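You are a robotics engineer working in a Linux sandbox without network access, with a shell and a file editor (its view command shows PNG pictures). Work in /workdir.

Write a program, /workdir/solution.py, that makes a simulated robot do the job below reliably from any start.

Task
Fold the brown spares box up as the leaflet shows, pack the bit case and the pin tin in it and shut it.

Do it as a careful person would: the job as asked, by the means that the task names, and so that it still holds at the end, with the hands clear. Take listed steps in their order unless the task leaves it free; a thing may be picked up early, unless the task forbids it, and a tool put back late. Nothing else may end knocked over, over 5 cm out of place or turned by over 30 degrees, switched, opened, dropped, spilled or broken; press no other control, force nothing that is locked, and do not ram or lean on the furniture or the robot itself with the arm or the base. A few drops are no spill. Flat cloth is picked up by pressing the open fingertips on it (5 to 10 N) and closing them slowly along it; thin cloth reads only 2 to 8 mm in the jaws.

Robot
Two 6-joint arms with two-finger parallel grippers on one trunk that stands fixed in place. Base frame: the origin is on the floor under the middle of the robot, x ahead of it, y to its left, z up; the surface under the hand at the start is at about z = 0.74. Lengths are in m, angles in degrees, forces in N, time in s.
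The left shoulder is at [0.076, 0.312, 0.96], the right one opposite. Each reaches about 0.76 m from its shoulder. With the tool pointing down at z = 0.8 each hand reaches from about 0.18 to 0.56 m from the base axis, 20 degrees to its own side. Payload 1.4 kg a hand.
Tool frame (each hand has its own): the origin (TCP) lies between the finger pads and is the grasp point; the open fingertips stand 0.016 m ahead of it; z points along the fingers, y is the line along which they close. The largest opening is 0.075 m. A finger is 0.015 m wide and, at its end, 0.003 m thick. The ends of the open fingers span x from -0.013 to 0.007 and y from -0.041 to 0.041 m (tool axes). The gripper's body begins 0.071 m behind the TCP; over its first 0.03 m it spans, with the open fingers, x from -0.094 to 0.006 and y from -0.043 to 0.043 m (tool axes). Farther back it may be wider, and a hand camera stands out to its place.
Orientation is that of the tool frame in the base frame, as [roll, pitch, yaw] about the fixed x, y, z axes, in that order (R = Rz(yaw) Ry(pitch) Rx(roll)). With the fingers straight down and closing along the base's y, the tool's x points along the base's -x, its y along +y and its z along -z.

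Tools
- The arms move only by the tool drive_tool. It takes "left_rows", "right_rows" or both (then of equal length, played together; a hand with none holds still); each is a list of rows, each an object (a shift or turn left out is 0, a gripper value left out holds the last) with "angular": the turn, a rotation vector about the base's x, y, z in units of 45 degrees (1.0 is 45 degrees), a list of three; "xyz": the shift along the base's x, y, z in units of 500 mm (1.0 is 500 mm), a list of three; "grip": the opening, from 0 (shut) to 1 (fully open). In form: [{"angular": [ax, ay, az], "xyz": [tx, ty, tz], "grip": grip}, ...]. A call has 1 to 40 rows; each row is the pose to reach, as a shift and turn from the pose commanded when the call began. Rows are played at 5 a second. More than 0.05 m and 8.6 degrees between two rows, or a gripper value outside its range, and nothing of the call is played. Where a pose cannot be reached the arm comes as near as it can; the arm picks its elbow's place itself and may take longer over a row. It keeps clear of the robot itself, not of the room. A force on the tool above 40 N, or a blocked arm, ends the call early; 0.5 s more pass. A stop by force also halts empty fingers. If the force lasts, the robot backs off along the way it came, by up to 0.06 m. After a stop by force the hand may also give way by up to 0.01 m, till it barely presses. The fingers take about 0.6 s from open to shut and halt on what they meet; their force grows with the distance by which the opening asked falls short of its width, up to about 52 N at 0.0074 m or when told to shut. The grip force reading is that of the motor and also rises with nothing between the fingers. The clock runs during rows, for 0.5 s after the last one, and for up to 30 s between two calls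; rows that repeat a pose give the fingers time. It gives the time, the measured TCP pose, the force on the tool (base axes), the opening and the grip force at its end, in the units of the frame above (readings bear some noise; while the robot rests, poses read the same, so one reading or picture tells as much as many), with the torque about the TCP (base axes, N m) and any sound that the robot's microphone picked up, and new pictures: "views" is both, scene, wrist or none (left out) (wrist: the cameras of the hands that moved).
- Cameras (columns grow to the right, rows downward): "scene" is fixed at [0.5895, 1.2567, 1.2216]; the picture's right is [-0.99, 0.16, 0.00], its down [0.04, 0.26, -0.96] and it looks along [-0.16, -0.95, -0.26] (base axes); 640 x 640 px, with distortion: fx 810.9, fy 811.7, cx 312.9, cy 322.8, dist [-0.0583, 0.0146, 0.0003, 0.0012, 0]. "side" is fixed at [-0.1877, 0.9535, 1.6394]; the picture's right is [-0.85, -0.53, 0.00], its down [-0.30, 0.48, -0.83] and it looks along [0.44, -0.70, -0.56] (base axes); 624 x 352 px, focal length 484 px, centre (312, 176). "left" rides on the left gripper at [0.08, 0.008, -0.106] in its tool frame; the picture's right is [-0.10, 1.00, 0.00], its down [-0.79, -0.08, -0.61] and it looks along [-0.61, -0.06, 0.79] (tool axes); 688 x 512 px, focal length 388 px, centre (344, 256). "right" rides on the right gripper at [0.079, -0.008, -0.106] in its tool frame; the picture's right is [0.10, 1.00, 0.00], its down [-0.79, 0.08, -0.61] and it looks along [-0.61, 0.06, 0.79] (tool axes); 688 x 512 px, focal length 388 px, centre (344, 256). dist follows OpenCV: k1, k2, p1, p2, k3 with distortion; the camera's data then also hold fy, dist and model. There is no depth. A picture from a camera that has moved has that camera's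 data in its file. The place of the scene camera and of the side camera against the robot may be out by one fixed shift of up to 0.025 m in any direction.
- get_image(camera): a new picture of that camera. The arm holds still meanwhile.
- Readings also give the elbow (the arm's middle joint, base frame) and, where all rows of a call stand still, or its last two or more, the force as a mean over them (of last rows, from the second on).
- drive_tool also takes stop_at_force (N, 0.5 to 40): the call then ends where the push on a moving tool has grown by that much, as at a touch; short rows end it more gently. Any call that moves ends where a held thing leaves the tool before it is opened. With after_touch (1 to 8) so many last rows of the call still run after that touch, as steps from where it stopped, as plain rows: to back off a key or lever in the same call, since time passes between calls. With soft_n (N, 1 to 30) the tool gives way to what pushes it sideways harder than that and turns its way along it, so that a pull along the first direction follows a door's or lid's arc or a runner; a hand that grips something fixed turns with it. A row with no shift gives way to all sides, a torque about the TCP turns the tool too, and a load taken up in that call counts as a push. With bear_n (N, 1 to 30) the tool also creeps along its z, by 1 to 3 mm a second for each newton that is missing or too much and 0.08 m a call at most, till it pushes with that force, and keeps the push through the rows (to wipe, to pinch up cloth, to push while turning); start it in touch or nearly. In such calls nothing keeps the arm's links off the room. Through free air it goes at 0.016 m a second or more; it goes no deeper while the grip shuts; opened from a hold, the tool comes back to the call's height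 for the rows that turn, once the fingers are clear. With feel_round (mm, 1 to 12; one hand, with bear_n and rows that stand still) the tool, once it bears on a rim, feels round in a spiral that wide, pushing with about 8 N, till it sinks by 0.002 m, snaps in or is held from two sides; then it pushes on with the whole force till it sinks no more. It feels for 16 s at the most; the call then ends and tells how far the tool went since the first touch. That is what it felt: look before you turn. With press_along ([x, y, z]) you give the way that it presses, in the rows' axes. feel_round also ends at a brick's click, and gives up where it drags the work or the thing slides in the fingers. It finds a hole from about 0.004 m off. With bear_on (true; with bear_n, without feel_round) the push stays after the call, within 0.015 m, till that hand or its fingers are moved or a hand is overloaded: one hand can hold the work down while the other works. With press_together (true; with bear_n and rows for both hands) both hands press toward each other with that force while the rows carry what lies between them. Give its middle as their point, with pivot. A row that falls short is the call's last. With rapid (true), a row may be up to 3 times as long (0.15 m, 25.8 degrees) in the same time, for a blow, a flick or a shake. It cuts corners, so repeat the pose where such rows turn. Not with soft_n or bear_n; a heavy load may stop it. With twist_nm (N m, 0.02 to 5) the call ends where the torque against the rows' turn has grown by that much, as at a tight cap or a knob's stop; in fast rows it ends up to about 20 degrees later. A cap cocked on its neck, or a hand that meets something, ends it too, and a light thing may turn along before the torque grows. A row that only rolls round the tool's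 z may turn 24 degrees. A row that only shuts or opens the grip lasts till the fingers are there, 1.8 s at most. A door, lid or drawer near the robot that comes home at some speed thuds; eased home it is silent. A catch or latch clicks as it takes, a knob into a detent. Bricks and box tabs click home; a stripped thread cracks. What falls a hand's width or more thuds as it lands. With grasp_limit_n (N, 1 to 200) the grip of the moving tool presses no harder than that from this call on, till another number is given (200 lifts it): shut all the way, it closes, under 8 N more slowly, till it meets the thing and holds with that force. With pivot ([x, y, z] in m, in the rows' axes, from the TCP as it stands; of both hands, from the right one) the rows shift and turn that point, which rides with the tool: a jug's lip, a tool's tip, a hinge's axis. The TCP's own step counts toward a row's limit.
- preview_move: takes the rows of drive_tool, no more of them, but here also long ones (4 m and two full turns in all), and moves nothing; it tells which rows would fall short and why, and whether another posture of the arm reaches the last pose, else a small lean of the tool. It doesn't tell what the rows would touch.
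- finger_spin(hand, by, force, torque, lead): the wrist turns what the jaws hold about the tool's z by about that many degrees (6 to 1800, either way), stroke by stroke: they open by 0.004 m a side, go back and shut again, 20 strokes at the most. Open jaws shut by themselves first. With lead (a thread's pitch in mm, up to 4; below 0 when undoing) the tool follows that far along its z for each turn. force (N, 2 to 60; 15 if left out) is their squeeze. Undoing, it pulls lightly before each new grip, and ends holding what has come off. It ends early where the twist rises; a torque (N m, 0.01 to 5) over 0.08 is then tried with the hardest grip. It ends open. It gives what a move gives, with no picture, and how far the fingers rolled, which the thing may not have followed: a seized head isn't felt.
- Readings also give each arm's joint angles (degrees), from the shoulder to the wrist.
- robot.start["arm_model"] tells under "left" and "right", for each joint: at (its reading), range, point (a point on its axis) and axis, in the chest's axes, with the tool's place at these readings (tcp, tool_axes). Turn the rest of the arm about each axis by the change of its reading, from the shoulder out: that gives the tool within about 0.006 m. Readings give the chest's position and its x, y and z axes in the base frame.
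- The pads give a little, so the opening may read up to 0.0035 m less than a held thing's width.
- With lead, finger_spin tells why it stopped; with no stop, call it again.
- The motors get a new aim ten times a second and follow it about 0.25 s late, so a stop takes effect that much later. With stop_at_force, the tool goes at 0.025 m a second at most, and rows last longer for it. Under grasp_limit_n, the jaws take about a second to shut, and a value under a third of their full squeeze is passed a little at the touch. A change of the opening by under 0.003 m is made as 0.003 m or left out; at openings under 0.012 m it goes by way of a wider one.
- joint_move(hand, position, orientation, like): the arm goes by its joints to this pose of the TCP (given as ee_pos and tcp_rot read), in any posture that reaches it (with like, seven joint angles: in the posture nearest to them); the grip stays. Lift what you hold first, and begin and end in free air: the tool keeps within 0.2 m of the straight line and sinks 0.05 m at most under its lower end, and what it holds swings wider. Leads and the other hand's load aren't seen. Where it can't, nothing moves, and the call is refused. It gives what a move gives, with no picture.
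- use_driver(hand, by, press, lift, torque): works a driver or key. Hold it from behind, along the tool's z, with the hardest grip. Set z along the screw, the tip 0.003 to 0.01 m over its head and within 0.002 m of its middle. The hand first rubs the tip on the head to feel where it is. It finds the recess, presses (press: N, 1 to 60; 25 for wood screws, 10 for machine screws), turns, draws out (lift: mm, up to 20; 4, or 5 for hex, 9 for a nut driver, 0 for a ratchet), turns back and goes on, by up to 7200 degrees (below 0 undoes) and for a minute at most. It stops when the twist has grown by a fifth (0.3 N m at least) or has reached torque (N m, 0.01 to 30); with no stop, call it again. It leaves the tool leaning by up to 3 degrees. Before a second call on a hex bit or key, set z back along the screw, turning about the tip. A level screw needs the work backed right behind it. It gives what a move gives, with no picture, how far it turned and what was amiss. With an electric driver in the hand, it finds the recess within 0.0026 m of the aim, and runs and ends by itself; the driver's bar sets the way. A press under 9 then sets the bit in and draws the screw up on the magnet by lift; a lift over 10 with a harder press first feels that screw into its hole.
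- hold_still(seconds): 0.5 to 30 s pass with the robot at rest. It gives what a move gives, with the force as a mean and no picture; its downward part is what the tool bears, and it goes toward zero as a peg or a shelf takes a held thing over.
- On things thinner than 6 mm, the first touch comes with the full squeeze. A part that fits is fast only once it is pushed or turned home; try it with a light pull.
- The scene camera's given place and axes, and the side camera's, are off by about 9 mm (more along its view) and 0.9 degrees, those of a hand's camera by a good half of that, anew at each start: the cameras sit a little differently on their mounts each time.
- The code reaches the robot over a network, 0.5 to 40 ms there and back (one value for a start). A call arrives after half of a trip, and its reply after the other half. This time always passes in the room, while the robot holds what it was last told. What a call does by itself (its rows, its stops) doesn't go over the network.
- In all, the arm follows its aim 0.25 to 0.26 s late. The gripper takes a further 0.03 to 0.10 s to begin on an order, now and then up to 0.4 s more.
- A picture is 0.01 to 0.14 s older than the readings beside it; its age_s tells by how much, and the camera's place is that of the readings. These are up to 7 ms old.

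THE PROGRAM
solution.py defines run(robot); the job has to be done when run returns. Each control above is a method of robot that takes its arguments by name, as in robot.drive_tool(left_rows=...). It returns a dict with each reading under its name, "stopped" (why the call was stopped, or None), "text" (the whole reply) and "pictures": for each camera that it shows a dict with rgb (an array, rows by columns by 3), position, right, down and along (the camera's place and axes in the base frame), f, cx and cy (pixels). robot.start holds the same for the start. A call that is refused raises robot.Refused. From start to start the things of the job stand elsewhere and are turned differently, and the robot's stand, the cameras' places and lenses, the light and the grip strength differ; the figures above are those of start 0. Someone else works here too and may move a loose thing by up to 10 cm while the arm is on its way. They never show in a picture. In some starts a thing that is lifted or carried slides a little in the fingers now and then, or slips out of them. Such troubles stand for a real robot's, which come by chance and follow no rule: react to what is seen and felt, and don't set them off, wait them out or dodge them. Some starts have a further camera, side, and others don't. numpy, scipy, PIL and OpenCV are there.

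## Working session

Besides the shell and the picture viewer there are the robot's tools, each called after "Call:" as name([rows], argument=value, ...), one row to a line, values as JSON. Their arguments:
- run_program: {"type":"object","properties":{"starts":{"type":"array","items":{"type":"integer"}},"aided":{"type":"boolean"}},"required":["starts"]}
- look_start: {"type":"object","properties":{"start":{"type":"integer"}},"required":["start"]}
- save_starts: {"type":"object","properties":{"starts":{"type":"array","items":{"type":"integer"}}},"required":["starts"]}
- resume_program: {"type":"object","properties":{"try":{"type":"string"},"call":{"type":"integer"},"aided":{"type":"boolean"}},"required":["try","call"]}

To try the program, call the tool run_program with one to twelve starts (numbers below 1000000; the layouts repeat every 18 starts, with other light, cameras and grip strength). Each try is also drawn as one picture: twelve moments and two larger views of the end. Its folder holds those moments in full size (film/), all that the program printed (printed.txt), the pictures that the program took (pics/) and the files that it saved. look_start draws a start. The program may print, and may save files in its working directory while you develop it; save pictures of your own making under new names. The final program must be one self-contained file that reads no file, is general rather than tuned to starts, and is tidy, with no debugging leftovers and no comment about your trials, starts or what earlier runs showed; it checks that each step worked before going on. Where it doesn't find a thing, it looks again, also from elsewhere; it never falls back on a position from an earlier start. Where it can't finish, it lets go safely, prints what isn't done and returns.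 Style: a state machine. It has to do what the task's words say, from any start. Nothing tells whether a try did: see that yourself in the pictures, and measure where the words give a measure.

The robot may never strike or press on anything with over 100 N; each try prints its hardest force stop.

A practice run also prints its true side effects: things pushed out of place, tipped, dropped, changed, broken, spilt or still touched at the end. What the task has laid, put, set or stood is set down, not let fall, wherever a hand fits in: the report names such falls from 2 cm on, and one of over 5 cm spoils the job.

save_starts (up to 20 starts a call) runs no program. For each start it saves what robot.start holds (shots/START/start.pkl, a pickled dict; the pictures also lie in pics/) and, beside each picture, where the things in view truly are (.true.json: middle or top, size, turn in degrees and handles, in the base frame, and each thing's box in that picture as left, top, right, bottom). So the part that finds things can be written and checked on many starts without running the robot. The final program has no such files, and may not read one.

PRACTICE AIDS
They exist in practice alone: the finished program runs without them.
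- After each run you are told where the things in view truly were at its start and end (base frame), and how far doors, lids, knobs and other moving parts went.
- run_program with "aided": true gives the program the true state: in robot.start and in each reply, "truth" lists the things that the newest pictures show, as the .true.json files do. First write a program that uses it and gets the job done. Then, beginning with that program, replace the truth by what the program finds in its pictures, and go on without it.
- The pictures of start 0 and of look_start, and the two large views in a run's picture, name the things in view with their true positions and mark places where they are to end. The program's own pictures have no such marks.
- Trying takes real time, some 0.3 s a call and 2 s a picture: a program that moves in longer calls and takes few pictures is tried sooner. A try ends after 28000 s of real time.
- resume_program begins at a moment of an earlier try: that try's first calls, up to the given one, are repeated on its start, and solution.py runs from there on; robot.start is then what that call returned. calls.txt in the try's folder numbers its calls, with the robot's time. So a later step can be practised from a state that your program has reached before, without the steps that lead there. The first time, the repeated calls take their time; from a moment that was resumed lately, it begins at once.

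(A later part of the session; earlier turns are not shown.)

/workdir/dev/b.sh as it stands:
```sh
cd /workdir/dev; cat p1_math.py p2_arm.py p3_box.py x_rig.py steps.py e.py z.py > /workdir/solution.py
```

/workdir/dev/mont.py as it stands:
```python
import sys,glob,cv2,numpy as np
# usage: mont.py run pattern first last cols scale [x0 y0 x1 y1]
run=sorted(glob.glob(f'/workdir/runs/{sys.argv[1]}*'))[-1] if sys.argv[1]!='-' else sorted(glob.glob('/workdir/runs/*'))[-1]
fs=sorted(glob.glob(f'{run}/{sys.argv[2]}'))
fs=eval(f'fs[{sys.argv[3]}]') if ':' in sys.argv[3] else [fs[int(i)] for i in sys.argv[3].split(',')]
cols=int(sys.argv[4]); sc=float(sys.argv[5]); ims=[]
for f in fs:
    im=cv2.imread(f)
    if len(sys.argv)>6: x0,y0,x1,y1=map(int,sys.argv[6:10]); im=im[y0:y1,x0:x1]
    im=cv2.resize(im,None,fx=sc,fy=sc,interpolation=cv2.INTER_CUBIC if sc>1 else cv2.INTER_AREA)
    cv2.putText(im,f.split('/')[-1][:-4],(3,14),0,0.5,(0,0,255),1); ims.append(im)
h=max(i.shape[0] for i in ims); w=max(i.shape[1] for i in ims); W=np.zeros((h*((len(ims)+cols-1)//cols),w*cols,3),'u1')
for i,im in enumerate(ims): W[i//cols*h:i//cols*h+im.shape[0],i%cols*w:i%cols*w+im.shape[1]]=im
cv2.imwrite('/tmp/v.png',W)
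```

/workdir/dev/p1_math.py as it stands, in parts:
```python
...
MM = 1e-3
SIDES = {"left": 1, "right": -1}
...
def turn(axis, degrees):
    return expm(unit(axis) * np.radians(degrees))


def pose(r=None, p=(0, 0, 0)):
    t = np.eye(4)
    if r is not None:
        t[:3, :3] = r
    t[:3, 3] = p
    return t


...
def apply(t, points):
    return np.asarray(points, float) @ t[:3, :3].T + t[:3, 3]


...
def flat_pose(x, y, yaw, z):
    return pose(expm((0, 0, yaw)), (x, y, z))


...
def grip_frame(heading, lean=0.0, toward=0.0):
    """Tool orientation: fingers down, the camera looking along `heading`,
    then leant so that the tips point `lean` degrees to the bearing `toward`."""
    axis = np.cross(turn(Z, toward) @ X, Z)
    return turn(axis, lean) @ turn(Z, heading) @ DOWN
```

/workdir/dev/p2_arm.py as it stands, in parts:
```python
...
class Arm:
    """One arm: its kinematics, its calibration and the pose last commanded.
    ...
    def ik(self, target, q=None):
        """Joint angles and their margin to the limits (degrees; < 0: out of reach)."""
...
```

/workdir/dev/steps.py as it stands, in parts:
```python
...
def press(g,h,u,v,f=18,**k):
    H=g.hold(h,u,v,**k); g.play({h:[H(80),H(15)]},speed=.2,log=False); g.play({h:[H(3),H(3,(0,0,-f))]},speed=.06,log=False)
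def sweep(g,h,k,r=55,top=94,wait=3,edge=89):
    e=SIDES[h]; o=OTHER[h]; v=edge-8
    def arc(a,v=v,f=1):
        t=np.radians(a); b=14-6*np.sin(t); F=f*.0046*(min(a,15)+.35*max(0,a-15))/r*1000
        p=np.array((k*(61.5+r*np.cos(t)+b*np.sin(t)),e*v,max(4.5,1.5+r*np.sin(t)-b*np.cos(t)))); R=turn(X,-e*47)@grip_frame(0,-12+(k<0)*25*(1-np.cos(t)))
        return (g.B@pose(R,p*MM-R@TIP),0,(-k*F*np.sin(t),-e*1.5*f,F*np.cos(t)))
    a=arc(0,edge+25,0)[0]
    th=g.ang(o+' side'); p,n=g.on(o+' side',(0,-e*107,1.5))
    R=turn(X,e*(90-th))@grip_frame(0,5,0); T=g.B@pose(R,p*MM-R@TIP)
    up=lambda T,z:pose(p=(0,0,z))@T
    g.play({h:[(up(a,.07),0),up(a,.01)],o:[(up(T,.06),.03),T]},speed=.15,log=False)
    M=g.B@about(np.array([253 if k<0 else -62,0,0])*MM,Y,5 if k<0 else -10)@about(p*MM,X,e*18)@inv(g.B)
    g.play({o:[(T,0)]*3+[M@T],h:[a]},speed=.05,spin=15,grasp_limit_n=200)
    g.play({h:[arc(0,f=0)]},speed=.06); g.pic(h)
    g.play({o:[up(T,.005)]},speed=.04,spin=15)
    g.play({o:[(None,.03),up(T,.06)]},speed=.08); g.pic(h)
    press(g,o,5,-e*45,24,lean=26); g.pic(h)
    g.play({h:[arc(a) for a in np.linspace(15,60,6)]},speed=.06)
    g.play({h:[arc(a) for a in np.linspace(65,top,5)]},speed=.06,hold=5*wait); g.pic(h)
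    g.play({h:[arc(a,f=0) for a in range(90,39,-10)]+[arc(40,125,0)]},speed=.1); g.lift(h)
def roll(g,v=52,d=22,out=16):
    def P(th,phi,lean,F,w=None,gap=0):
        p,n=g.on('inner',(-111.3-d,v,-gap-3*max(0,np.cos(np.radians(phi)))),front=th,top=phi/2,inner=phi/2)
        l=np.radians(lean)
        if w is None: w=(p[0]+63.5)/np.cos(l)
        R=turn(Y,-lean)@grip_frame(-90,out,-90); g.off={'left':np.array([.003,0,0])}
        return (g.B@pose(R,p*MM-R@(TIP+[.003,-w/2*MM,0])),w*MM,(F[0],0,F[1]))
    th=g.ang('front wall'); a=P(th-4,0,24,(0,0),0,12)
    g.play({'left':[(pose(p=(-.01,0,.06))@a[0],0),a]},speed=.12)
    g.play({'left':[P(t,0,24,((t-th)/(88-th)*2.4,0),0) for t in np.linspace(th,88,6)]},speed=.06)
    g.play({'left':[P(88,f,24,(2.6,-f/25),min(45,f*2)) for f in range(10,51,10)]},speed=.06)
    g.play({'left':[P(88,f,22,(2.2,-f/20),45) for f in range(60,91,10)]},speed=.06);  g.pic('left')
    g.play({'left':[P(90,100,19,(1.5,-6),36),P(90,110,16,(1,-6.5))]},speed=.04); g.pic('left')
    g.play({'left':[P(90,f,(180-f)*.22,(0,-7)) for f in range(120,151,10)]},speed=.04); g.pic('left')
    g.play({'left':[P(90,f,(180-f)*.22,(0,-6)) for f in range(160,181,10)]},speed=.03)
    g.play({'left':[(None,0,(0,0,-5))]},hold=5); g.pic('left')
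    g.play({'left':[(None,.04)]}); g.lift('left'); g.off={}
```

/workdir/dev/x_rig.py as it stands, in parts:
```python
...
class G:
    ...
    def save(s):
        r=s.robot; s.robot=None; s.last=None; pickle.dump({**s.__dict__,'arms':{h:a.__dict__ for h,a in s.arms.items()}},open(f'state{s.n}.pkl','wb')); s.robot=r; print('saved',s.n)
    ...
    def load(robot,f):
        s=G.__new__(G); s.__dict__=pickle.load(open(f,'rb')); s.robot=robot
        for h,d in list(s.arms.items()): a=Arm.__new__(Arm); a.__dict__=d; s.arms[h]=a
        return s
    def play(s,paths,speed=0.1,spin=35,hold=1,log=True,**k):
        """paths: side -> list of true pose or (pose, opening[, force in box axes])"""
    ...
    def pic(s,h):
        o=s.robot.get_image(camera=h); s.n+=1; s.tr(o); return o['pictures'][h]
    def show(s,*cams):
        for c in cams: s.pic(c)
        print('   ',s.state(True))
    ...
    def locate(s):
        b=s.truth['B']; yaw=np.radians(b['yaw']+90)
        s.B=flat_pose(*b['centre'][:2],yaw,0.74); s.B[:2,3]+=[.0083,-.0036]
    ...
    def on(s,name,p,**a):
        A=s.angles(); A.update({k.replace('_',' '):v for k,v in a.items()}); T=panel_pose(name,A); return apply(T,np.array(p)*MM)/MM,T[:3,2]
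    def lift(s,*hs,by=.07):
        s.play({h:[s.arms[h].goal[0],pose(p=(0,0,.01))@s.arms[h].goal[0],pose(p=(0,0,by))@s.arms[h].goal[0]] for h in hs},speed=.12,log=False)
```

View /tmp/v.png

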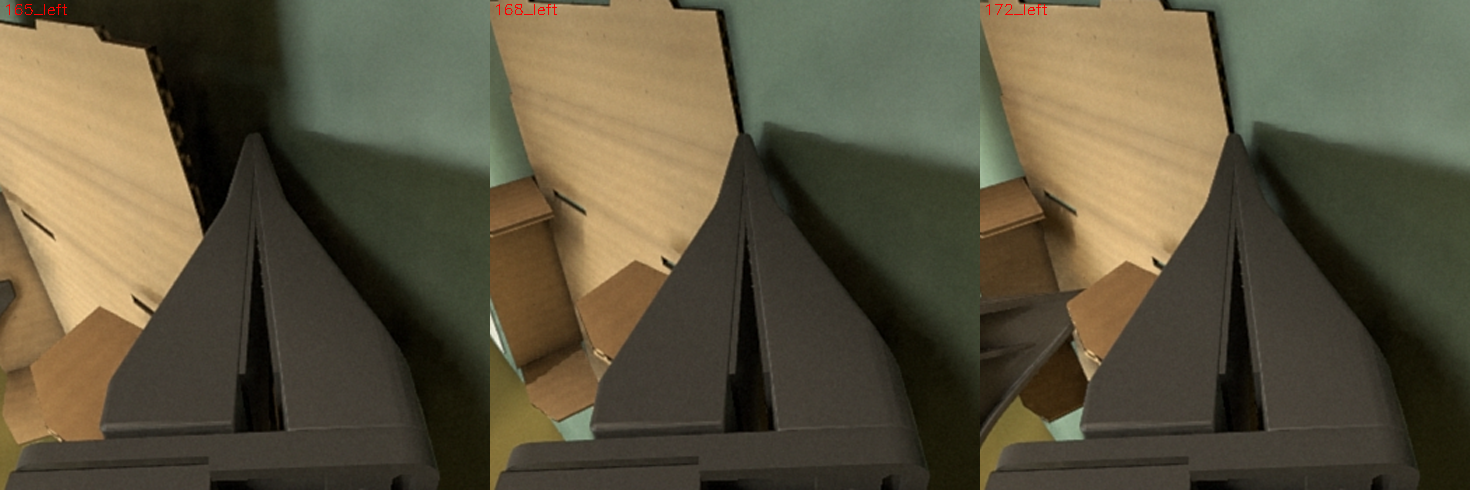

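```bash
cd /workdir; cat > dev/off.py <<'EOF'
import pickle,sys
exec(open('/workdir/dev/p1_math.py').read()+open('/workdir/dev/p2_arm.py').read()+open('/workdir/dev/p3_box.py').read())
np.set_printoptions(linewidth=200,suppress=True,precision=1)
S=pickle.load(open('/workdir/shots/1/start.pkl','rb')); A={h:Arm(S,h) for h in SIDES}
TIP=np.array([-0.002,0,0.016])
EOF
python3 - <<'EOF'
exec(open('/workdir/dev/off.py').read())
a=A['left']; print(np.degrees(a.limits).T)
B=flat_pose(.378,.05,0,.74)
for k in(-1,1):
 for lean in (55,62):
  q=None
  for ang in (0,30,60,95):
    t=np.radians(ang); r=55; p=np.array((k*(61.5+r*np.cos(t)),75,3+r*np.sin(t)))
    R=turn(Y,-k*ang/3.5*(k<0))@turn(X,-lean)@grip_frame(0,-10)
    T=B@pose(R,p*MM-R@(TIP+[0,.0375,0])); q,m=a.ik(T,q)
    print(k,lean,ang,np.degrees(q),round(m),'cam',apply(T,[.08,0,-.106])*1000,'corner',apply(T,[-.094,.043,-.071])*1000)
EOF
```

```text
[[-148.  -88.    2.  -88.    2. -118.]
 [ 173.  118.  175.   88.  178.  118.]]
-1 55 0 [ 11.4  35.6 132.9  12.6  34.4   5.6] 32 cam [201.9 213.6 850.8] corner [367.2 185.3 778.5]
-1 55 30 [ 10.5  37.2 122.8  31.2  32.9   3.6] 31 cam [226.  213.6 886. ] corner [378.7 185.3 789.8]
-1 55 60 [  9.3  43.7 108.7  49.6  31.8   0.8] 30 cam [263.9 213.6 911.2] corner [400.5 185.3 793.4]
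-1 55 95 [ 8.2 56.6 87.9 70.2 31.  -2.5] 18 cam [317.5 213.6 920.9] corner [431.5 185.3 781.1]
-1 62 0 [  8.4  39.5 131.7  14.3  27.7  -1. ] 26 cam [201.9 226.1 839.2] corner [367.2 189.1 770.9]
-1 62 30 [  7.7  40.6 122.4  32.7  26.6  -2.9] 25 cam [224.3 226.1 874.5] corner [377.6 189.1 782.3]
-1 62 60 [  7.   46.4 109.   51.1  25.9  -5.4] 24 cam [260.4 226.1 900.1] corner [398.2 189.1 786.1]
-1 62 95 [ 6.1 58.5 89.  71.6 25.4 -8.5] 16 cam [312.2 226.1 910.6] corner [428.1 189.1 774.4]
1 55 0 [ 6.2 78.3 41.  69.3 34.8 -3.5] 19 cam [434.9 213.6 850.8] corner [600.2 185.3 778.5]
1 55 30 [ 6.3 72.1 47.3 69.  34.8 -3.3] 19 cam [427.6 213.6 878.3] corner [592.8 185.3 806. ]
1 55 60 [ 6.6 63.4 60.  64.7 34.8 -2.8] 23 cam [407.4 213.6 898.4] corner [572.7 185.3 826.1]
1 55 95 [ 7.1 54.5 75.8 57.1 34.7 -2. ] 31 cam [375.1 213.6 905.6] corner [540.4 185.3 833.3]
1 62 0 [ 4.6 82.5 36.3 73.9 28.3 -9. ] 14 cam [434.9 226.1 839.2] corner [600.2 189.1 770.9]
1 62 30 [ 4.6 75.4 44.4 72.7 28.3 -8.9] 15 cam [427.6 226.1 866.7] corner [592.8 189.1 798.4]
1 62 60 [ 4.8 66.2 58.3 67.6 28.2 -8.5] 20 cam [407.4 226.1 886.8] corner [572.7 189.1 818.5]
1 62 95 [ 5.2 57.2 74.7 59.7 28.2 -7.8] 26 cam [375.1 226.1 894. ] corner [540.4 189.1 825.7]
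```

```bash
cd /workdir; python3 - <<'EOF'
s=open('dev/steps.py').read()
a=s.index('    def arc(a,v=v,f=1):'); b=s.index("    a=arc(0,edge+25,0)[0]")
s=s[:a]+'''    off=np.array([0,e*.0375,0]); g.off={h:off}
    def arc(a,v=v,f=1):
        t=np.radians(a); F=f*.0046*(min(a,15)+.35*max(0,a-15))/r*1000; rho=-k*a/3.5
        c=np.array((k*(61.5+r*np.cos(t)),e*v,1.5+r*np.sin(t))); p=c+turn(Y,rho)@[k*10*np.sin(t*.7),0,-8]; p[2]=max(p[2],5)
        R=turn(Y,rho)@turn(X,-e*60)@grip_frame(0,-14 if k<0 else 0)
        return (g.B@pose(R,p*MM-R@(TIP+off)),.075,(-k*F*np.sin(t),0,F*np.cos(t)))
'''+s[b:]
s=s.replace("v=edge-8","v=edge-13").replace("(up(a,.07),0),up(a,.01)","(up(a,.07),.075),up(a,.01)").replace("def sweep(g,h,k,r=55","def sweep(g,h,k,r=54").replace("speed=.1); g.lift(h)\ndef roll","speed=.1); g.lift(h); g.off={}\ndef roll")
s=s.replace("    press(g,o,5,-e*45,24,lean=26); g.pic(h)","    press(g,o,5,-e*50,24,lean=28)")
open('dev/steps.py','w').write(s)
EOF
sh dev/b.sh
```

```text
(no output)
```

Call:
resume_program(try="026_start1", call=121, aided=true)

```text
start 1: the program ran to its end; ended at 342 s after 25 calls; force stops 1, the hardest at 40 N; side effects: spares is still touched; spares inner is still touched; picture: runs/039_start1/film.png
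truly, at the start (base frame, m): brown spares box middle [0.407, -0.049, 0.741], turned -94.0 degrees; bit case middle [0.448, -0.266, 0.749], turned -175.0 degrees; brown spares box inside top [0.409, -0.049, 0.743], turned -94.0 degrees; pin tin middle [0.47, 0.129, 0.749], turned 23.0 degrees; brown spares box right front ear middle [0.315, -0.157, 0.741], turned to -0.0 degrees (shut 90.0, open 0.0); brown spares box right side middle [0.4, -0.162, 0.741], turned to 0.0 degrees (shut 90.0, open 0.0); brown spares box right back ear middle [0.482, -0.167, 0.741], turned to 0.0 degrees (shut 90.0, open 0.0); brown spares box front wall middle [0.324, -0.044, 0.741], turned to -0.0 degrees (shut 90.0, open 0.0); brown spares box wall top middle [0.299, -0.042, 0.741], turned to -0.0 degrees (shut 90.0, open 0.0); brown spares box inner wall middle [0.275, -0.041, 0.741], turned to 0.0 degrees (shut 90.0, open 0.0); brown spares box back wall middle [0.49, -0.055, 0.741], turned to -0.0 degrees (shut 90.0, open 0.0); brown spares box right lid wing middle [0.564, -0.162, 0.741], turned to 0.0 degrees (shut 90.0, open 0.0); brown spares box left front ear middle [0.329, 0.069, 0.741], turned to -0.0 degrees (shut 90.0, open 0.0); brown spares box lid middle [0.568, -0.06, 0.741], turned to -0.0 degrees (shut 90.0, open 0.0); brown spares box left side middle [0.414, 0.064, 0.741], turned to 0.0 degrees (shut 90.0, open 0.0); box leaflet middle [0.533, -0.546, 0.873], turned -94.0 degrees
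truly, at the end (base frame, m): brown spares box middle [0.408, 0.038, 0.742], turned -102.0 degrees; bit case middle [0.448, -0.266, 0.749], turned -175.0 degrees; brown spares box inside top [0.41, 0.037, 0.743], turned -102.0 degrees; pin tin middle [0.29, 0.331, 0.749], turned 0.0 degrees; brown spares box right front ear middle [0.338, -0.019, 0.769], turned to 92.7 degrees (shut 90.0, open 0.0); brown spares box right side middle [0.388, -0.057, 0.763], turned to 76.0 degrees (shut 90.0, open 0.0); brown spares box inner wall middle [0.34, 0.052, 0.813], turned to 2.6 degrees (shut 90.0, open 0.0); brown spares box wall top middle [0.341, 0.052, 0.788], turned to 4.2 degrees (shut 90.0, open 0.0); brown spares box left front ear middle [0.365, 0.12, 0.77], turned to 87.3 degrees (shut 90.0, open 0.0); brown spares box front wall middle [0.345, 0.051, 0.764], turned to 80.6 degrees (shut 90.0, open 0.0); brown spares box right back ear middle [0.454, -0.047, 0.768], turned to 82.0 degrees (shut 90.0, open 0.0); brown spares box back wall middle [0.49, 0.02, 0.741], turned to 0.3 degrees (shut 90.0, open 0.0); brown spares box left side middle [0.429, 0.133, 0.763], turned to 73.4 degrees (shut 90.0, open 0.0); brown spares box left back ear middle [0.483, 0.098, 0.769], turned to 84.3 degrees (shut 90.0, open 0.0); brown spares box lid middle [0.566, 0.004, 0.742], turned to 0.0 degrees (shut 90.0, open 0.0); brown spares box right lid wing middle [0.547, -0.097, 0.742], turned to 0.5 degrees (shut 90.0, open 0.0)
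truly, parts that move: brown spares box right front ear turns from 90 (shut) to 0 (open) degrees: -0 at the start, -0 to 121.8 on the way, 92.7 at the end; brown spares box right side turns from 90 (shut) to 0 (open) degrees: 0 at the start, 0 to 80.3 on the way, 76 at the end; brown spares box right back ear turns from 90 (shut) to 0 (open) degrees: 0 at the start, 0 to 82.2 on the way, 82 at the end; brown spares box front wall turns from 90 (shut) to 0 (open) degrees: -0 at the start, -0 to 95.9 on the way, 80.6 at the end; brown spares box wall top turns from 90 (shut) to 0 (open) degrees: -0 at the start, -0.2 to 14.5 on the way, 4.2 at the end; brown spares box inner wall turns from 90 (shut) to 0 (open) degrees: 0 at the start, 0 to 10.6 on the way, 2.6 at the end; brown spares box back wall turns from 90 (shut) to 0 (open) degrees: -0 at the start, -0.3 to 0.6 on the way, 0.3 at the end; brown spares box right lid wing turns from 90 (shut) to 0 (open) degrees: 0 at the start, 0 to 0.6 on the way, 0.5 at the end
#124 r tips [  2.4 -96.5  36.7] F [0 0 0] w 2.1 gf 54 rs=59 box [ 1.  2. 21.] 1 t5
#124 l tips [-114.7   76.5   70.3] [-114.5  114.     5.5] F [-1 -1  0] w 74.9 gf 0  box [ 1.  2. 21.] 1 t5
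#125 l tips [-115.9   39.1   69.3] [-116.    76.5    4.5] F [0 1 0] w 74.9 gf 0  box [ 1.  2. 20.] 1 t5
#127 r tips [ -1.2 -94.4  21.9] F [ 0 -1  0] w 2.1 gf 54 rs=80 box [-1. -1. 11.] 0 t2
#128 r tips [  -1.4 -108.9   72. ] [ -1.3 -79.4  78.1] F [0 0 0] w 30.1 gf 0 rs=78 box [ 0. -2.  9.] 0 t2
#132 l tips [-81.7  45.1  92.5] [-99.1  85.3  31.7] F [-3  2 -3] w 74.9 gf 0 fw=57 rfe=89
#133 l tips [-48.9  45.8  98.5] [-76.5  87.   42.3] F [-7  2 -1] w 74.9 gf 0 fw=82 lfe=88 ls=82 box [ 4. -1.  1.] -2 t0
#135 l tips [-95.4  87.9  92.5] [-108.1  125.4   28.9] F [0 0 0] w 74.9 gf 0 fw=42 lfe=84 ls=78 box [ 4. -1.  0.] -2 t0
    fw=42 lbe=85 lfe=84 ls=78 rbe=82 rfe=89 rs=78 box [ 4. -1.  0.] -2 t0
saved 137
#138 l tips [-126.9   47.9   35.4] F [0 0 1] w 0.0 gf 42 
#139 l tips [-66.4  50.   74.4] F [-2  1 -1] w 0.0 gf 41 fw=85 iw=3 lfe=88 ls=77 wt=3
#140 l tips [-71.7  52.2  65.4] [-29.8  51.2  80.1] F [-9  0  7] w 44.4 gf 0 fw=96 iw=10 lfe=117 ls=75 rfe=122 rs=77 wt=13 box [ 7. -3.  0.] -4 t0
#141 l tips [-64.9  52.   64. ] [-22.8  51.3  77. ] F [-18   2  25] w 44.1 gf 0 lfe=116 ls=74 rs=76 wt=14 box [10. -5.  0.] -6 t0
#143 l tips [-53.1  51.1  66.6] [-24.9  51.   73.4] F [-17   4  31] w 29.0 gf 0 iw=11 lfe=112 rfe=120 box [10. -5.  0.] -7 t0
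  >> stopped in row 3 (left hand): the force on the tool passed its limit at 40 N (the readings are from after the stop); the commanded pose is now the measured one []
    fw=81 iw=3 lbe=84 lfe=87 ls=73 rbe=82 rfe=93 rs=76 wt=4 box [35. -8.  1.] -10 t0
HALT
```

```bash
cd /workdir; sed -i 's/\[.003,-w\/2\*MM,0\]/[.003,w\/2*MM,0]/' dev/steps.py; sed -i 's/def arc(a,v=v,f=1):/def arc(a,v=v,f=1,r0=r):\n        r=r0+max(0,a-30)*.2/' dev/steps.py; sh dev/b.sh
```

```text
(no output)
```

Call:
resume_program(try="026_start1", call=121, aided=true)

```text
start 1: the program ran to its end; ended at 334 s after 18 calls; force stops 0; side effects: spares is still touched; spares inner is still touched; picture: runs/040_start1/film.png
truly, at the start (base frame, m): brown spares box middle [0.407, -0.049, 0.741], turned -94.0 degrees; bit case middle [0.448, -0.266, 0.749], turned -175.0 degrees; brown spares box inside top [0.409, -0.049, 0.743], turned -94.0 degrees; pin tin middle [0.47, 0.129, 0.749], turned 23.0 degrees; brown spares box right front ear middle [0.315, -0.157, 0.741], turned to -0.0 degrees (shut 90.0, open 0.0); brown spares box right side middle [0.4, -0.162, 0.741], turned to 0.0 degrees (shut 90.0, open 0.0); brown spares box right back ear middle [0.482, -0.167, 0.741], turned to 0.0 degrees (shut 90.0, open 0.0); brown spares box front wall middle [0.324, -0.044, 0.741], turned to -0.0 degrees (shut 90.0, open 0.0); brown spares box wall top middle [0.299, -0.042, 0.741], turned to -0.0 degrees (shut 90.0, open 0.0); brown spares box inner wall middle [0.275, -0.041, 0.741], turned to 0.0 degrees (shut 90.0, open 0.0); brown spares box back wall middle [0.49, -0.055, 0.741], turned to -0.0 degrees (shut 90.0, open 0.0); brown spares box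 right lid wing middle [0.564, -0.162, 0.741], turned to 0.0 degrees (shut 90.0, open 0.0); brown spares box left front ear middle [0.329, 0.069, 0.741], turned to -0.0 degrees (shut 90.0, open 0.0); brown spares box lid middle [0.568, -0.06, 0.741], turned to -0.0 degrees (shut 90.0, open 0.0); brown spares box left side middle [0.414, 0.064, 0.741], turned to 0.0 degrees (shut 90.0, open 0.0); box leaflet middle [0.533, -0.546, 0.873], turned -94.0 degrees
truly, at the end (base frame, m): brown spares box middle [0.371, 0.047, 0.741], turned -91.0 degrees; bit case middle [0.448, -0.266, 0.749], turned -175.0 degrees; brown spares box inside top [0.373, 0.047, 0.743], turned -91.0 degrees; pin tin middle [0.29, 0.331, 0.749], turned 0.0 degrees; brown spares box right side middle [0.37, -0.049, 0.763], turned to 78.0 degrees (shut 90.0, open 0.0); brown spares box right front ear middle [0.312, -0.022, 0.768], turned to 89.5 degrees (shut 90.0, open 0.0); brown spares box right back ear middle [0.432, -0.026, 0.767], turned to 82.2 degrees (shut 90.0, open 0.0); brown spares box inner wall middle [0.248, 0.048, 0.777], turned to -2.1 degrees (shut 90.0, open 0.0); brown spares box wall top middle [0.27, 0.048, 0.766], turned to -2.4 degrees (shut 90.0, open 0.0); brown spares box left front ear middle [0.312, 0.117, 0.768], turned to 84.4 degrees (shut 90.0, open 0.0); brown spares box front wall middle [0.291, 0.048, 0.753], turned to 31.5 degrees (shut 90.0, open 0.0); brown spares box back wall middle [0.455, 0.046, 0.742], turned to 0.3 degrees (shut 90.0, open 0.0); brown spares box left back ear middle [0.433, 0.118, 0.767], turned to 84.6 degrees (shut 90.0, open 0.0); brown spares box left side middle [0.373, 0.143, 0.763], turned to 77.8 degrees (shut 90.0,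 open 0.0); brown spares box right lid wing middle [0.534, -0.058, 0.742], turned to 0.6 degrees (shut 90.0, open 0.0); brown spares box lid middle [0.533, 0.045, 0.742], turned to 0.0 degrees (shut 90.0, open 0.0)
truly, parts that move: brown spares box right front ear turns from 90 (shut) to 0 (open) degrees: -0 at the start, -0 to 90.1 on the way, 89.5 at the end; brown spares box right side turns from 90 (shut) to 0 (open) degrees: 0 at the start, 0 to 80.6 on the way, 78 at the end; brown spares box right back ear turns from 90 (shut) to 0 (open) degrees: 0 at the start, 0 to 82.2 on the way, 82.2 at the end; brown spares box front wall turns from 90 (shut) to 0 (open) degrees: -0 at the start, -0 to 90.5 on the way, 31.5 at the end; brown spares box wall top turns from 90 (shut) to 0 (open) degrees: -0 at the start, -2.4 to 0.7 on the way, -2.4 at the end; brown spares box inner wall turns from 90 (shut) to 0 (open) degrees: 0 at the start, -2.1 to 0.9 on the way, -2.1 at the end; brown spares box back wall turns from 90 (shut) to 0 (open) degrees: -0 at the start, -0.4 to 0.6 on the way, 0.3 at the end; brown spares box right lid wing turns from 90 (shut) to 0 (open) degrees: 0 at the start, 0 to 0.6 on the way, 0.6 at the end
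#124 r tips [  2.  -97.   35.5] F [1 1 0] w 2.1 gf 54 rs=60 box [ 0.  1. 20.] 1 t5
#124 l tips [-113.9   76.4   69.5] [-113.7  113.8    4.7] F [-1 -1 -1] w 74.9 gf 0  box [ 0.  1. 20.] 1 t5
#125 l tips [-116.3   39.1   69.8] [-116.4   76.5    5. ] F [0 1 0] w 74.9 gf 0  box [ 0.  1. 20.] 1 t5
#127 r tips [ -0.6 -94.1  21.7] F [-1 -1  0] w 2.1 gf 54 rs=81 box [ 0. -1. 11.] 1 t2
#128 r tips [  -2.2 -109.3   72.2] [ -2.2 -79.8  78.2] F [ 0  0 -1] w 30.1 gf 0 rs=78 box [-1. -2.  9.] 1 t3
#132 l tips [-84.2  44.   95.7] [-100.3   84.1   34.6] F [-3  2 -4] w 74.9 gf 0 fw=58 rfe=89 box [ 0. -1.  1.] 1 t1
#133 l tips [-42.8  45.9 111.5] [-68.5  86.   53.7] F [-4  2 -1] w 74.9 gf 0 fw=90 lfe=90 ls=80 rfe=90 box [ 2. -1.  0.] -1 t0
#135 l tips [-97.5  88.1  93.6] [-110.2  125.4   29.9] F [-1 -1  1] w 74.9 gf 0 fw=38 lfe=84 ls=78 box [ 2. -1.  0.] -1 t0
    fw=38 lbe=85 lfe=84 ls=78 rbe=82 rfe=90 rs=78 box [ 2. -1.  0.] -1 t0
saved 137
  >> None ["left hand out of reach, approached as far as the arm can: row 21 (row 21: the arm would meet the robot's body; short by 0.018 m and 0.0 degrees)"]
    fw=32 iw=-2 lbe=85 lfe=84 ls=78 rbe=82 rfe=90 rs=78 wt=-2
HALT
```

```bash
cd /workdir; sed -i 's/for a in range(90,39,-10)\]+\[arc(40,125,0)\]/for a in range(90,54,-9)]+[arc(54,140,0)]/; s/a=P(th-4,0,24,(0,0),0,12)/a=P(th-4,0,19,(0,0),0,12)/; s/top=94,wait=3/top=96,wait=4/' dev/steps.py; sh dev/b.sh
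```

```text
(no output)
```

Call:
resume_program(try="026_start1", call=121, aided=true)

```text
start 1: the program ran to its end; ended at 341 s after 23 calls; force stops 1, the hardest at 40 N; side effects: spares is still touched; spares inner is still touched; picture: runs/041_start1/film.png
truly, at the start (base frame, m): brown spares box middle [0.407, -0.049, 0.741], turned -94.0 degrees; bit case middle [0.448, -0.266, 0.749], turned -175.0 degrees; brown spares box inside top [0.409, -0.049, 0.743], turned -94.0 degrees; pin tin middle [0.47, 0.129, 0.749], turned 23.0 degrees; brown spares box right front ear middle [0.315, -0.157, 0.741], turned to -0.0 degrees (shut 90.0, open 0.0); brown spares box right side middle [0.4, -0.162, 0.741], turned to 0.0 degrees (shut 90.0, open 0.0); brown spares box right back ear middle [0.482, -0.167, 0.741], turned to 0.0 degrees (shut 90.0, open 0.0); brown spares box front wall middle [0.324, -0.044, 0.741], turned to -0.0 degrees (shut 90.0, open 0.0); brown spares box wall top middle [0.299, -0.042, 0.741], turned to -0.0 degrees (shut 90.0, open 0.0); brown spares box inner wall middle [0.275, -0.041, 0.741], turned to 0.0 degrees (shut 90.0, open 0.0); brown spares box back wall middle [0.49, -0.055, 0.741], turned to -0.0 degrees (shut 90.0, open 0.0); brown spares box right lid wing middle [0.564, -0.162, 0.741], turned to 0.0 degrees (shut 90.0, open 0.0); brown spares box left front ear middle [0.329, 0.069, 0.741], turned to -0.0 degrees (shut 90.0, open 0.0); brown spares box lid middle [0.568, -0.06, 0.741], turned to -0.0 degrees (shut 90.0, open 0.0); brown spares box left side middle [0.414, 0.064, 0.741], turned to 0.0 degrees (shut 90.0, open 0.0); box leaflet middle [0.533, -0.546, 0.873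], turned -94.0 degrees
truly, at the end (base frame, m): brown spares box middle [0.409, 0.041, 0.742], turned -99.0 degrees; bit case middle [0.448, -0.266, 0.749], turned -175.0 degrees; brown spares box inside top [0.411, 0.04, 0.743], turned -99.0 degrees; pin tin middle [0.29, 0.331, 0.749], turned 0.0 degrees; brown spares box right front ear middle [0.342, -0.021, 0.771], turned to 94.3 degrees (shut 90.0, open 0.0); brown spares box right side middle [0.393, -0.056, 0.762], turned to 72.3 degrees (shut 90.0, open 0.0); brown spares box inner wall middle [0.326, 0.055, 0.809], turned to 1.8 degrees (shut 90.0, open 0.0); brown spares box wall top middle [0.333, 0.053, 0.786], turned to 2.0 degrees (shut 90.0, open 0.0); brown spares box front wall middle [0.341, 0.052, 0.762], turned to 69.4 degrees (shut 90.0, open 0.0); brown spares box left front ear middle [0.363, 0.123, 0.772], turned to 88.2 degrees (shut 90.0, open 0.0); brown spares box right back ear middle [0.458, -0.043, 0.769], turned to 82.0 degrees (shut 90.0, open 0.0); brown spares box back wall middle [0.492, 0.027, 0.742], turned to 0.3 degrees (shut 90.0, open 0.0); brown spares box left side middle [0.426, 0.139, 0.762], turned to 68.7 degrees (shut 90.0, open 0.0); brown spares box left back ear middle [0.482, 0.106, 0.77], turned to 84.4 degrees (shut 90.0, open 0.0); brown spares box lid middle [0.569, 0.014, 0.742], turned to 0.1 degrees (shut 90.0, open 0.0); brown spares box right lid wing middle [0.554, -0.087, 0.742], turned to 0.6 degrees (shut 90.0, open 0.0)
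truly, parts that move: brown spares box right front ear turns from 90 (shut) to 0 (open) degrees: -0 at the start, -0 to 145.5 on the way, 94.3 at the end; brown spares box right side turns from 90 (shut) to 0 (open) degrees: 0 at the start, 0 to 80.4 on the way, 72.3 at the end; brown spares box right back ear turns from 90 (shut) to 0 (open) degrees: 0 at the start, 0 to 82.2 on the way, 82 at the end; brown spares box front wall turns from 90 (shut) to 0 (open) degrees: -0 at the start, -0 to 100.2 on the way, 69.4 at the end; brown spares box wall top turns from 90 (shut) to 0 (open) degrees: -0 at the start, -0.2 to 12.5 on the way, 2 at the end; brown spares box inner wall turns from 90 (shut) to 0 (open) degrees: 0 at the start, 0 to 9.7 on the way, 1.8 at the end; brown spares box back wall turns from 90 (shut) to 0 (open) degrees: -0 at the start, -0.4 to 0.6 on the way, 0.3 at the end; brown spares box right lid wing turns from 90 (shut) to 0 (open) degrees: 0 at the start, 0 to 0.6 on the way, 0.6 at the end
#124 r tips [  2.  -97.1  36. ] F [0 0 0] w 2.1 gf 54 rs=60 box [ 0.  1. 21.] 1 t5
#124 l tips [-114.4   76.9   69.7] [-114.3  114.4    4.9] F [-1 -1 -1] w 74.9 gf 0  box [ 0.  1. 21.] 1 t5
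#125 l tips [-116.3   38.5   69.7] [-116.2   76.2    5. ] F [0 1 0] w 74.9 gf 0  box [ 0.  1. 21.] 1 t5
#127 r tips [ -0.7 -94.7  21.3] F [-2 -1  0] w 2.1 gf 54 rs=80 box [-1. -2. 11.] 1 t2
#128 r tips [  -1.8 -109.5   72. ] [ -1.9 -80.   78. ] F [ 0  0 -1] w 30.1 gf 0 rs=78 box [ 0. -2.  9.] 1 t2
#132 l tips [-84.5  44.1  96. ] [-100.5   84.    34.7] F [-2  2 -4] w 74.9 gf 0 fw=57 rfe=89 box [ 0. -2.  2.] 0 t1
#133 l tips [-41.5  45.9 110.1] [-68.4  86.4  53.1] F [-4  2 -1] w 74.9 gf 0 fw=87 lfe=89 ls=81 box [ 4. -1.  0.] -2 t0
#135 l tips [-87.2 102.4 105.3] [-104.7  139.9   42.9] F [ 1  0 -1] w 74.9 gf 0 fw=47 lfe=84 ls=78 box [ 4. -1.  0.] -2 t0
    fw=47 lbe=85 lfe=84 ls=78 rbe=82 rfe=89 rs=78 box [ 4. -1.  0.] -2 t0
saved 137
#138 l tips [-125.7   49.5   39.2] F [0 0 0] w 0.0 gf 42 
#139 l tips [-65.   49.6  75.2] F [-1  1 -1] w 0.0 gf 41 fw=87 iw=2 lfe=89 ls=77 wt=3
#140 l tips [-86.4  49.4  55.2] [-46.1  49.6  73.8] F [-7  2  7] w 44.4 gf 0 fw=95 iw=10 lfe=113 rfe=117 rs=77 wt=12
#141 l tips [-80.2  50.2  52. ] [-39.4  50.   69.5] F [-16   3  26] w 44.4 gf 0 fw=100 iw=4 lfe=130 ls=70 rfe=146 rs=75 wt=10 box [ 3. -2.  0.] -2 t0
  >> stopped in row 2 (left hand): the force on the tool passed its limit at 40 N (the readings are from after the stop); the commanded pose is now the measured one []
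    fw=69 lbe=84 lfe=88 ls=69 rbe=82 rfe=94 rs=72 wt=2 box [36. -5.  1.] -7 t0
HALT
```

```bash
cd /workdir; ls runs/041_start1/film runs/041_start1/pics; python3 dev/mont.py - 'pics/*left.png' -3: 3 0.75
```

```text
runs/041_start1/film:
00_301s.png
01_301s.png
02_301s.png
03_301s.png
04_301s.png
05_318s.png
06_318s.png
07_330s.png
08_330s.png
09_330s.png
10_341s.png
11_341s.png

runs/041_start1/pics:
160_scene.json
160_scene.png
161_right.json
161_right.png
165_left.json
165_left.png
168_left.json
168_left.png
174_left.json
174_left.png
177_scene.json
177_scene.png
182_left.json
182_left.png
184_left.json
184_left.png
```

View /tmp/v.png

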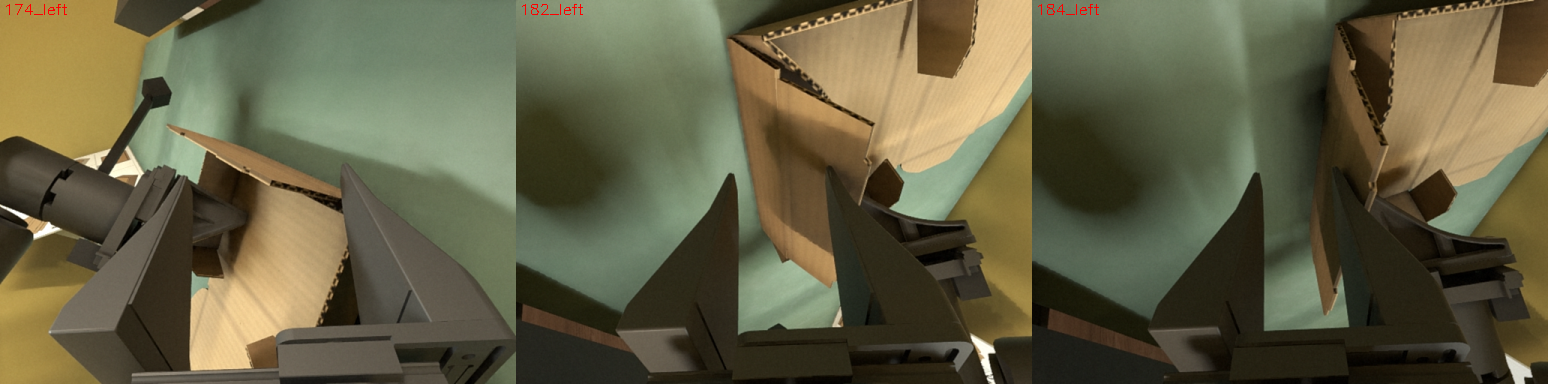

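```bash
cd /workdir; cat >> dev/steps.py <<'EOF'
def clamp(g,h,u=15,f=12):
    e=SIDES[h]
    def P(th):
        p,n=g.on(h+' side',(u,e*107,1.5),**{h+' side':th}); R=turn(X,-e*(90-th))@grip_frame(0,3,0); return g.B@pose(R,p*MM-R@TIP)
    T=P(g.ang(h+' side')); up=lambda T,z:pose(p=(0,0,z))@T
    g.play({h:[(up(T,.07),.03),T]},speed=.15,log=False)
    g.play({h:[(T,0)]*3+[(T,0,(0,0,-f)),(P(88),0,(0,0,-f))]},speed=.05,spin=20)
def unclamp(g,h):
    g.play({h:[(None,0),(None,.03)]},log=False); g.lift(h)
EOF
sed -i 's/def roll(g,v=52,d=22,out=16)/def roll(g,v=30,d=22,out=8)/' dev/steps.py
cat > dev/e.py <<'EOF'
def run(robot):
    g=G.load(robot,'/workdir/runs/026_start1/state121.pkl'); g.pic('right'); g.locate()
    sweep(g,'left',-1); g.lift('right'); g.pic('left'); g.locate(); g.save()
    if g.ang('front wall')<35: return
    clamp(g,'right'); g.locate()
    roll(g); unclamp(g,'right'); g.show('scene'); g.save()
EOF
sh dev/b.sh
```

```text
(no output)
```

Call:
resume_program(try="026_start1", call=121, aided=true)

```text
start 1: the program ran to its end; ended at 362 s after 36 calls; force stops 0; side effects: none; picture: runs/042_start1/film.png
truly, at the start (base frame, m): brown spares box middle [0.407, -0.049, 0.741], turned -94.0 degrees; bit case middle [0.448, -0.266, 0.749], turned -175.0 degrees; brown spares box inside top [0.409, -0.049, 0.743], turned -94.0 degrees; pin tin middle [0.47, 0.129, 0.749], turned 23.0 degrees; brown spares box right front ear middle [0.315, -0.157, 0.741], turned to -0.0 degrees (shut 90.0, open 0.0); brown spares box right side middle [0.4, -0.162, 0.741], turned to 0.0 degrees (shut 90.0, open 0.0); brown spares box right back ear middle [0.482, -0.167, 0.741], turned to 0.0 degrees (shut 90.0, open 0.0);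 brown spares box front wall middle [0.324, -0.044, 0.741], turned to -0.0 degrees (shut 90.0, open 0.0); brown spares box wall top middle [0.299, -0.042, 0.741], turned to -0.0 degrees (shut 90.0, open 0.0); brown spares box inner wall middle [0.275, -0.041, 0.741], turned to 0.0 degrees (shut 90.0, open 0.0); brown spares box back wall middle [0.49, -0.055, 0.741], turned to -0.0 degrees (shut 90.0, open 0.0); brown spares box right lid wing middle [0.564, -0.162, 0.741], turned to 0.0 degrees (shut 90.0, open 0.0); brown spares box left front ear middle [0.329, 0.069, 0.741], turned to -0.0 degrees (shut 90.0, open 0.0); brown spares box lid middle [0.568, -0.06, 0.741], turned to -0.0 degrees (shut 90.0, open 0.0); brown spares box left side middle [0.414, 0.064, 0.741], turned to 0.0 degrees (shut 90.0, open 0.0); box leaflet middle [0.533, -0.546, 0.873], turned -94.0 degrees
truly, at the end (base frame, m): brown spares box middle [0.377, 0.047, 0.741], turned -94.0 degrees; bit case middle [0.448, -0.266, 0.749], turned -175.0 degrees; brown spares box inside top [0.379, 0.047, 0.743], turned -94.0 degrees; pin tin middle [0.29, 0.331, 0.749], turned 0.0 degrees; brown spares box inner wall middle [0.305, 0.052, 0.797], turned to 39.9 degrees (shut 90.0, open 0.0); brown spares box right side middle [0.37, -0.049, 0.763], turned to 78.2 degrees (shut 90.0, open 0.0); brown spares box wall top middle [0.289, 0.053, 0.779], turned to 45.0 degrees (shut 90.0, open 0.0); brown spares box left front ear middle [0.321, 0.121, 0.768], turned to 84.4 degrees (shut 90.0, open 0.0); brown spares box right back ear middle [0.433, -0.03, 0.767], turned to 82.2 degrees (shut 90.0, open 0.0); brown spares box front wall middle [0.302, 0.052, 0.759], turned to 51.9 degrees (shut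 90.0, open 0.0); brown spares box right front ear middle [0.313, -0.018, 0.768], turned to 89.3 degrees (shut 90.0, open 0.0); brown spares box left side middle [0.384, 0.143, 0.763], turned to 77.8 degrees (shut 90.0, open 0.0); brown spares box left back ear middle [0.443, 0.114, 0.768], turned to 84.6 degrees (shut 90.0, open 0.0); brown spares box back wall middle [0.46, 0.041, 0.741], turned to 0.0 degrees (shut 90.0, open 0.0); brown spares box right lid wing middle [0.533, -0.068, 0.742], turned to 0.6 degrees (shut 90.0, open 0.0); brown spares box lid middle [0.538, 0.035, 0.742], turned to 0.0 degrees (shut 90.0, open 0.0)
truly, parts that move: brown spares box right front ear turns from 90 (shut) to 0 (open) degrees: -0 at the start, -0 to 112.2 on the way, 89.3 at the end; brown spares box right side turns from 90 (shut) to 0 (open) degrees: 0 at the start, 0 to 89.4 on the way, 78.2 at the end; brown spares box right back ear turns from 90 (shut) to 0 (open) degrees: 0 at the start, 0 to 82.2 on the way, 82.2 at the end; brown spares box front wall turns from 90 (shut) to 0 (open) degrees: -0 at the start, -0 to 91.6 on the way, 51.9 at the end; brown spares box wall top turns from 90 (shut) to 0 (open) degrees: -0 at the start, -0.2 to 83.9 on the way, 45 at the end; brown spares box inner wall turns from 90 (shut) to 0 (open) degrees: 0 at the start, 0 to 77.3 on the way, 39.9 at the end; brown spares box back wall turns from 90 (shut) to 0 (open) degrees: -0 at the start, -0.3 to 0.6 on the way, 0 at the end; brown spares box right lid wing turns from 90 (shut) to 0 (open) degrees: 0 at the start, 0 to 0.6 on the way, 0.6 at the end
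#124 r tips [  2.  -97.1  35.8] F [ 1  1 -1] w 2.1 gf 54 rs=60 box [-1.  2. 21.] 1 t5
#124 l tips [-114.6   76.9   69.5] [-114.5  114.2    4.5] F [-1 -1  1] w 74.9 gf 0  box [-1.  2. 21.] 1 t5
#125 l tips [-116.3   39.    69.5] [-116.4   76.4    4.6] F [-1  0  0] w 74.9 gf 0  box [-1.  2. 21.] 1 t5
#127 r tips [ -1.5 -94.5  22. ] F [ 0 -1  0] w 2.1 gf 54 rs=80 box [-2. -1. 10.] 0 t2
#128 r tips [  -0.9 -109.    73.3] [ -0.9 -79.5  79.4] F [ 3  1 -1] w 30.1 gf 0 rs=78 box [-2. -1.  9.] 0 t2
#132 l tips [-84.5  44.   95.7] [-101.4   84.4   34.9] F [-2  3 -5] w 74.9 gf 0 fw=54 rfe=89 box [-1. -1.  3.] 0 t2
#133 l tips [-44.9  48.  102.3] [-70.9  89.2  45.5] F [-3  3 -4] w 74.9 gf 0 fw=85 lfe=89 ls=84 box [ 6. -1.  0.] -4 t0
#135 l tips [-87.3 102.5 105.9] [-104.8  140.2   43.6] F [0 0 0] w 74.9 gf 0 fw=46 lfe=84 ls=78 box [ 6. -1.  0.] -4 t0
saved 138
#140 r tips [ 14.2 -93.   15.3] F [ 0 -1 11] w 2.1 gf 54 rs=88 box [ 0. -1.  0.] 1 t0
#141 l tips [-126.5   27.6   37.9] F [ 0 -1 -1] w 0.0 gf 42 
#142 l tips [-65.6  26.2  74.6] F [-2  0  0] w 0.0 gf 42 fw=86 iw=2 lfe=88 ls=77 rs=89 wt=3 box [0. 0. 3.] -1 t2
#143 l tips [-87.   30.3  52.6] [-46.   30.4  71.3] F [-4  1  4] w 45.1 gf 0 fw=91 iw=12 lfe=93 rfe=103 rs=88 wt=15 box [3. 1. 0.] -2 t0
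#144 l tips [-74.6  30.   42.1] [-33.1  30.   59.9] F [-4  1  7] w 45.1 gf 0 fw=92 iw=17 lfe=100 ls=79 rfe=112 wt=43 box [3. 1. 0.] -2 t0
#146 l tips [-59.   29.8  40.4] [-30.3  29.9  49.5] F [-3  1  9] w 30.1 gf 0 fw=91 iw=24 ls=83 rfe=108 wt=60 box [3. 1. 0.] -2 t0
#148 l tips [-58.6  29.7  37.5] [-35.7  29.6  40.8] F [-1  1 14] w 23.1 gf 9 iw=44 lfe=97 ls=87 rfe=97 wt=68 box [3. 1. 0.] -2 t0
#150 l tips [-58.6  29.4  37.4] [-46.   29.2  37.8] F [-2  2 15] w 12.6 gf 20 iw=67 lfe=93 ls=89 rfe=93 wt=84 box [3. 1. 0.] -2 t0
#151 l tips [-58.4  29.5  37.6] [-47.5  29.3  37.9] F [-2  1 15] w 10.9 gf 50 iw=77 lfe=92 rfe=92 box [3. 1. 0.] -2 t0
#153 l tips [-71.1  27.1  29.6] [-30.8  26.8  30.6] F [1 0 1] w 40.3 gf 0 fw=86 iw=60 lfe=89 ls=87 rfe=89 wt=73 box [3. 1. 0.] -2 t0
    fw=52 iw=40 lbe=85 lfe=84 ls=78 rbe=82 rfe=89 rs=78 wt=45 box [2. 1. 0.] -1 t0
saved 157
```

```bash
cd /workdir; python3 - <<'EOF'
s=open('dev/steps.py').read()
a=s.index("    g.play({'left':[P(88,f,24,(2.6"); b=s.index("    g.play({'left':[(None,.04)]}); g.lift('left')")
s=s[:a]+'''    g.play({'left':[P(88,f,24,(2.8,-f/14),min(50,f*2)) for f in range(10,51,10)]},speed=.06)
    g.play({'left':[P(88,f,22,(3,-f/12),50) for f in range(60,91,10)]},speed=.06)
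    def Q(z,w,lean,fz,fu=0):
        R=turn(Y,-lean)@grip_frame(-90,out,-90)
        return (g.B@pose(R,np.array([-64,v,z])*MM-R@(TIP+[.003,-w/2*MM,0])),w*MM,(fu,0,-fz))
    g.play({'left':[Q(28,40,15,10,2),Q(24,36,8,11,1),Q(20,33,3,12)]},speed=.04); g.pic('left')
    g.play({'left':[Q(17,26,0,8),Q(15,18,0,5)]},speed=.01)
    g.play({'left':[Q(14,12,0,4),Q(14,9,0,4)]},speed=.01)
    g.play({'left':[(None,0,(0,0,-5))]},hold=5); g.pic('left')
'''+s[b:]
s=s.replace("def roll(g,v=30,d=22,out=8)","def roll(g,v=25,d=24,out=8)").replace("(-k*F*np.sin(t),0,F*np.cos(t))","(-k*F*np.sin(t),-e*f*a/30,F*np.cos(t)+f*a/60)").replace("top=96,wait=4","top=90,wait=4").replace("range(90,54,-9)","range(81,53,-9)")
open('dev/steps.py','w').write(s)
EOF
sh dev/b.sh
```

```text
(no output)
```

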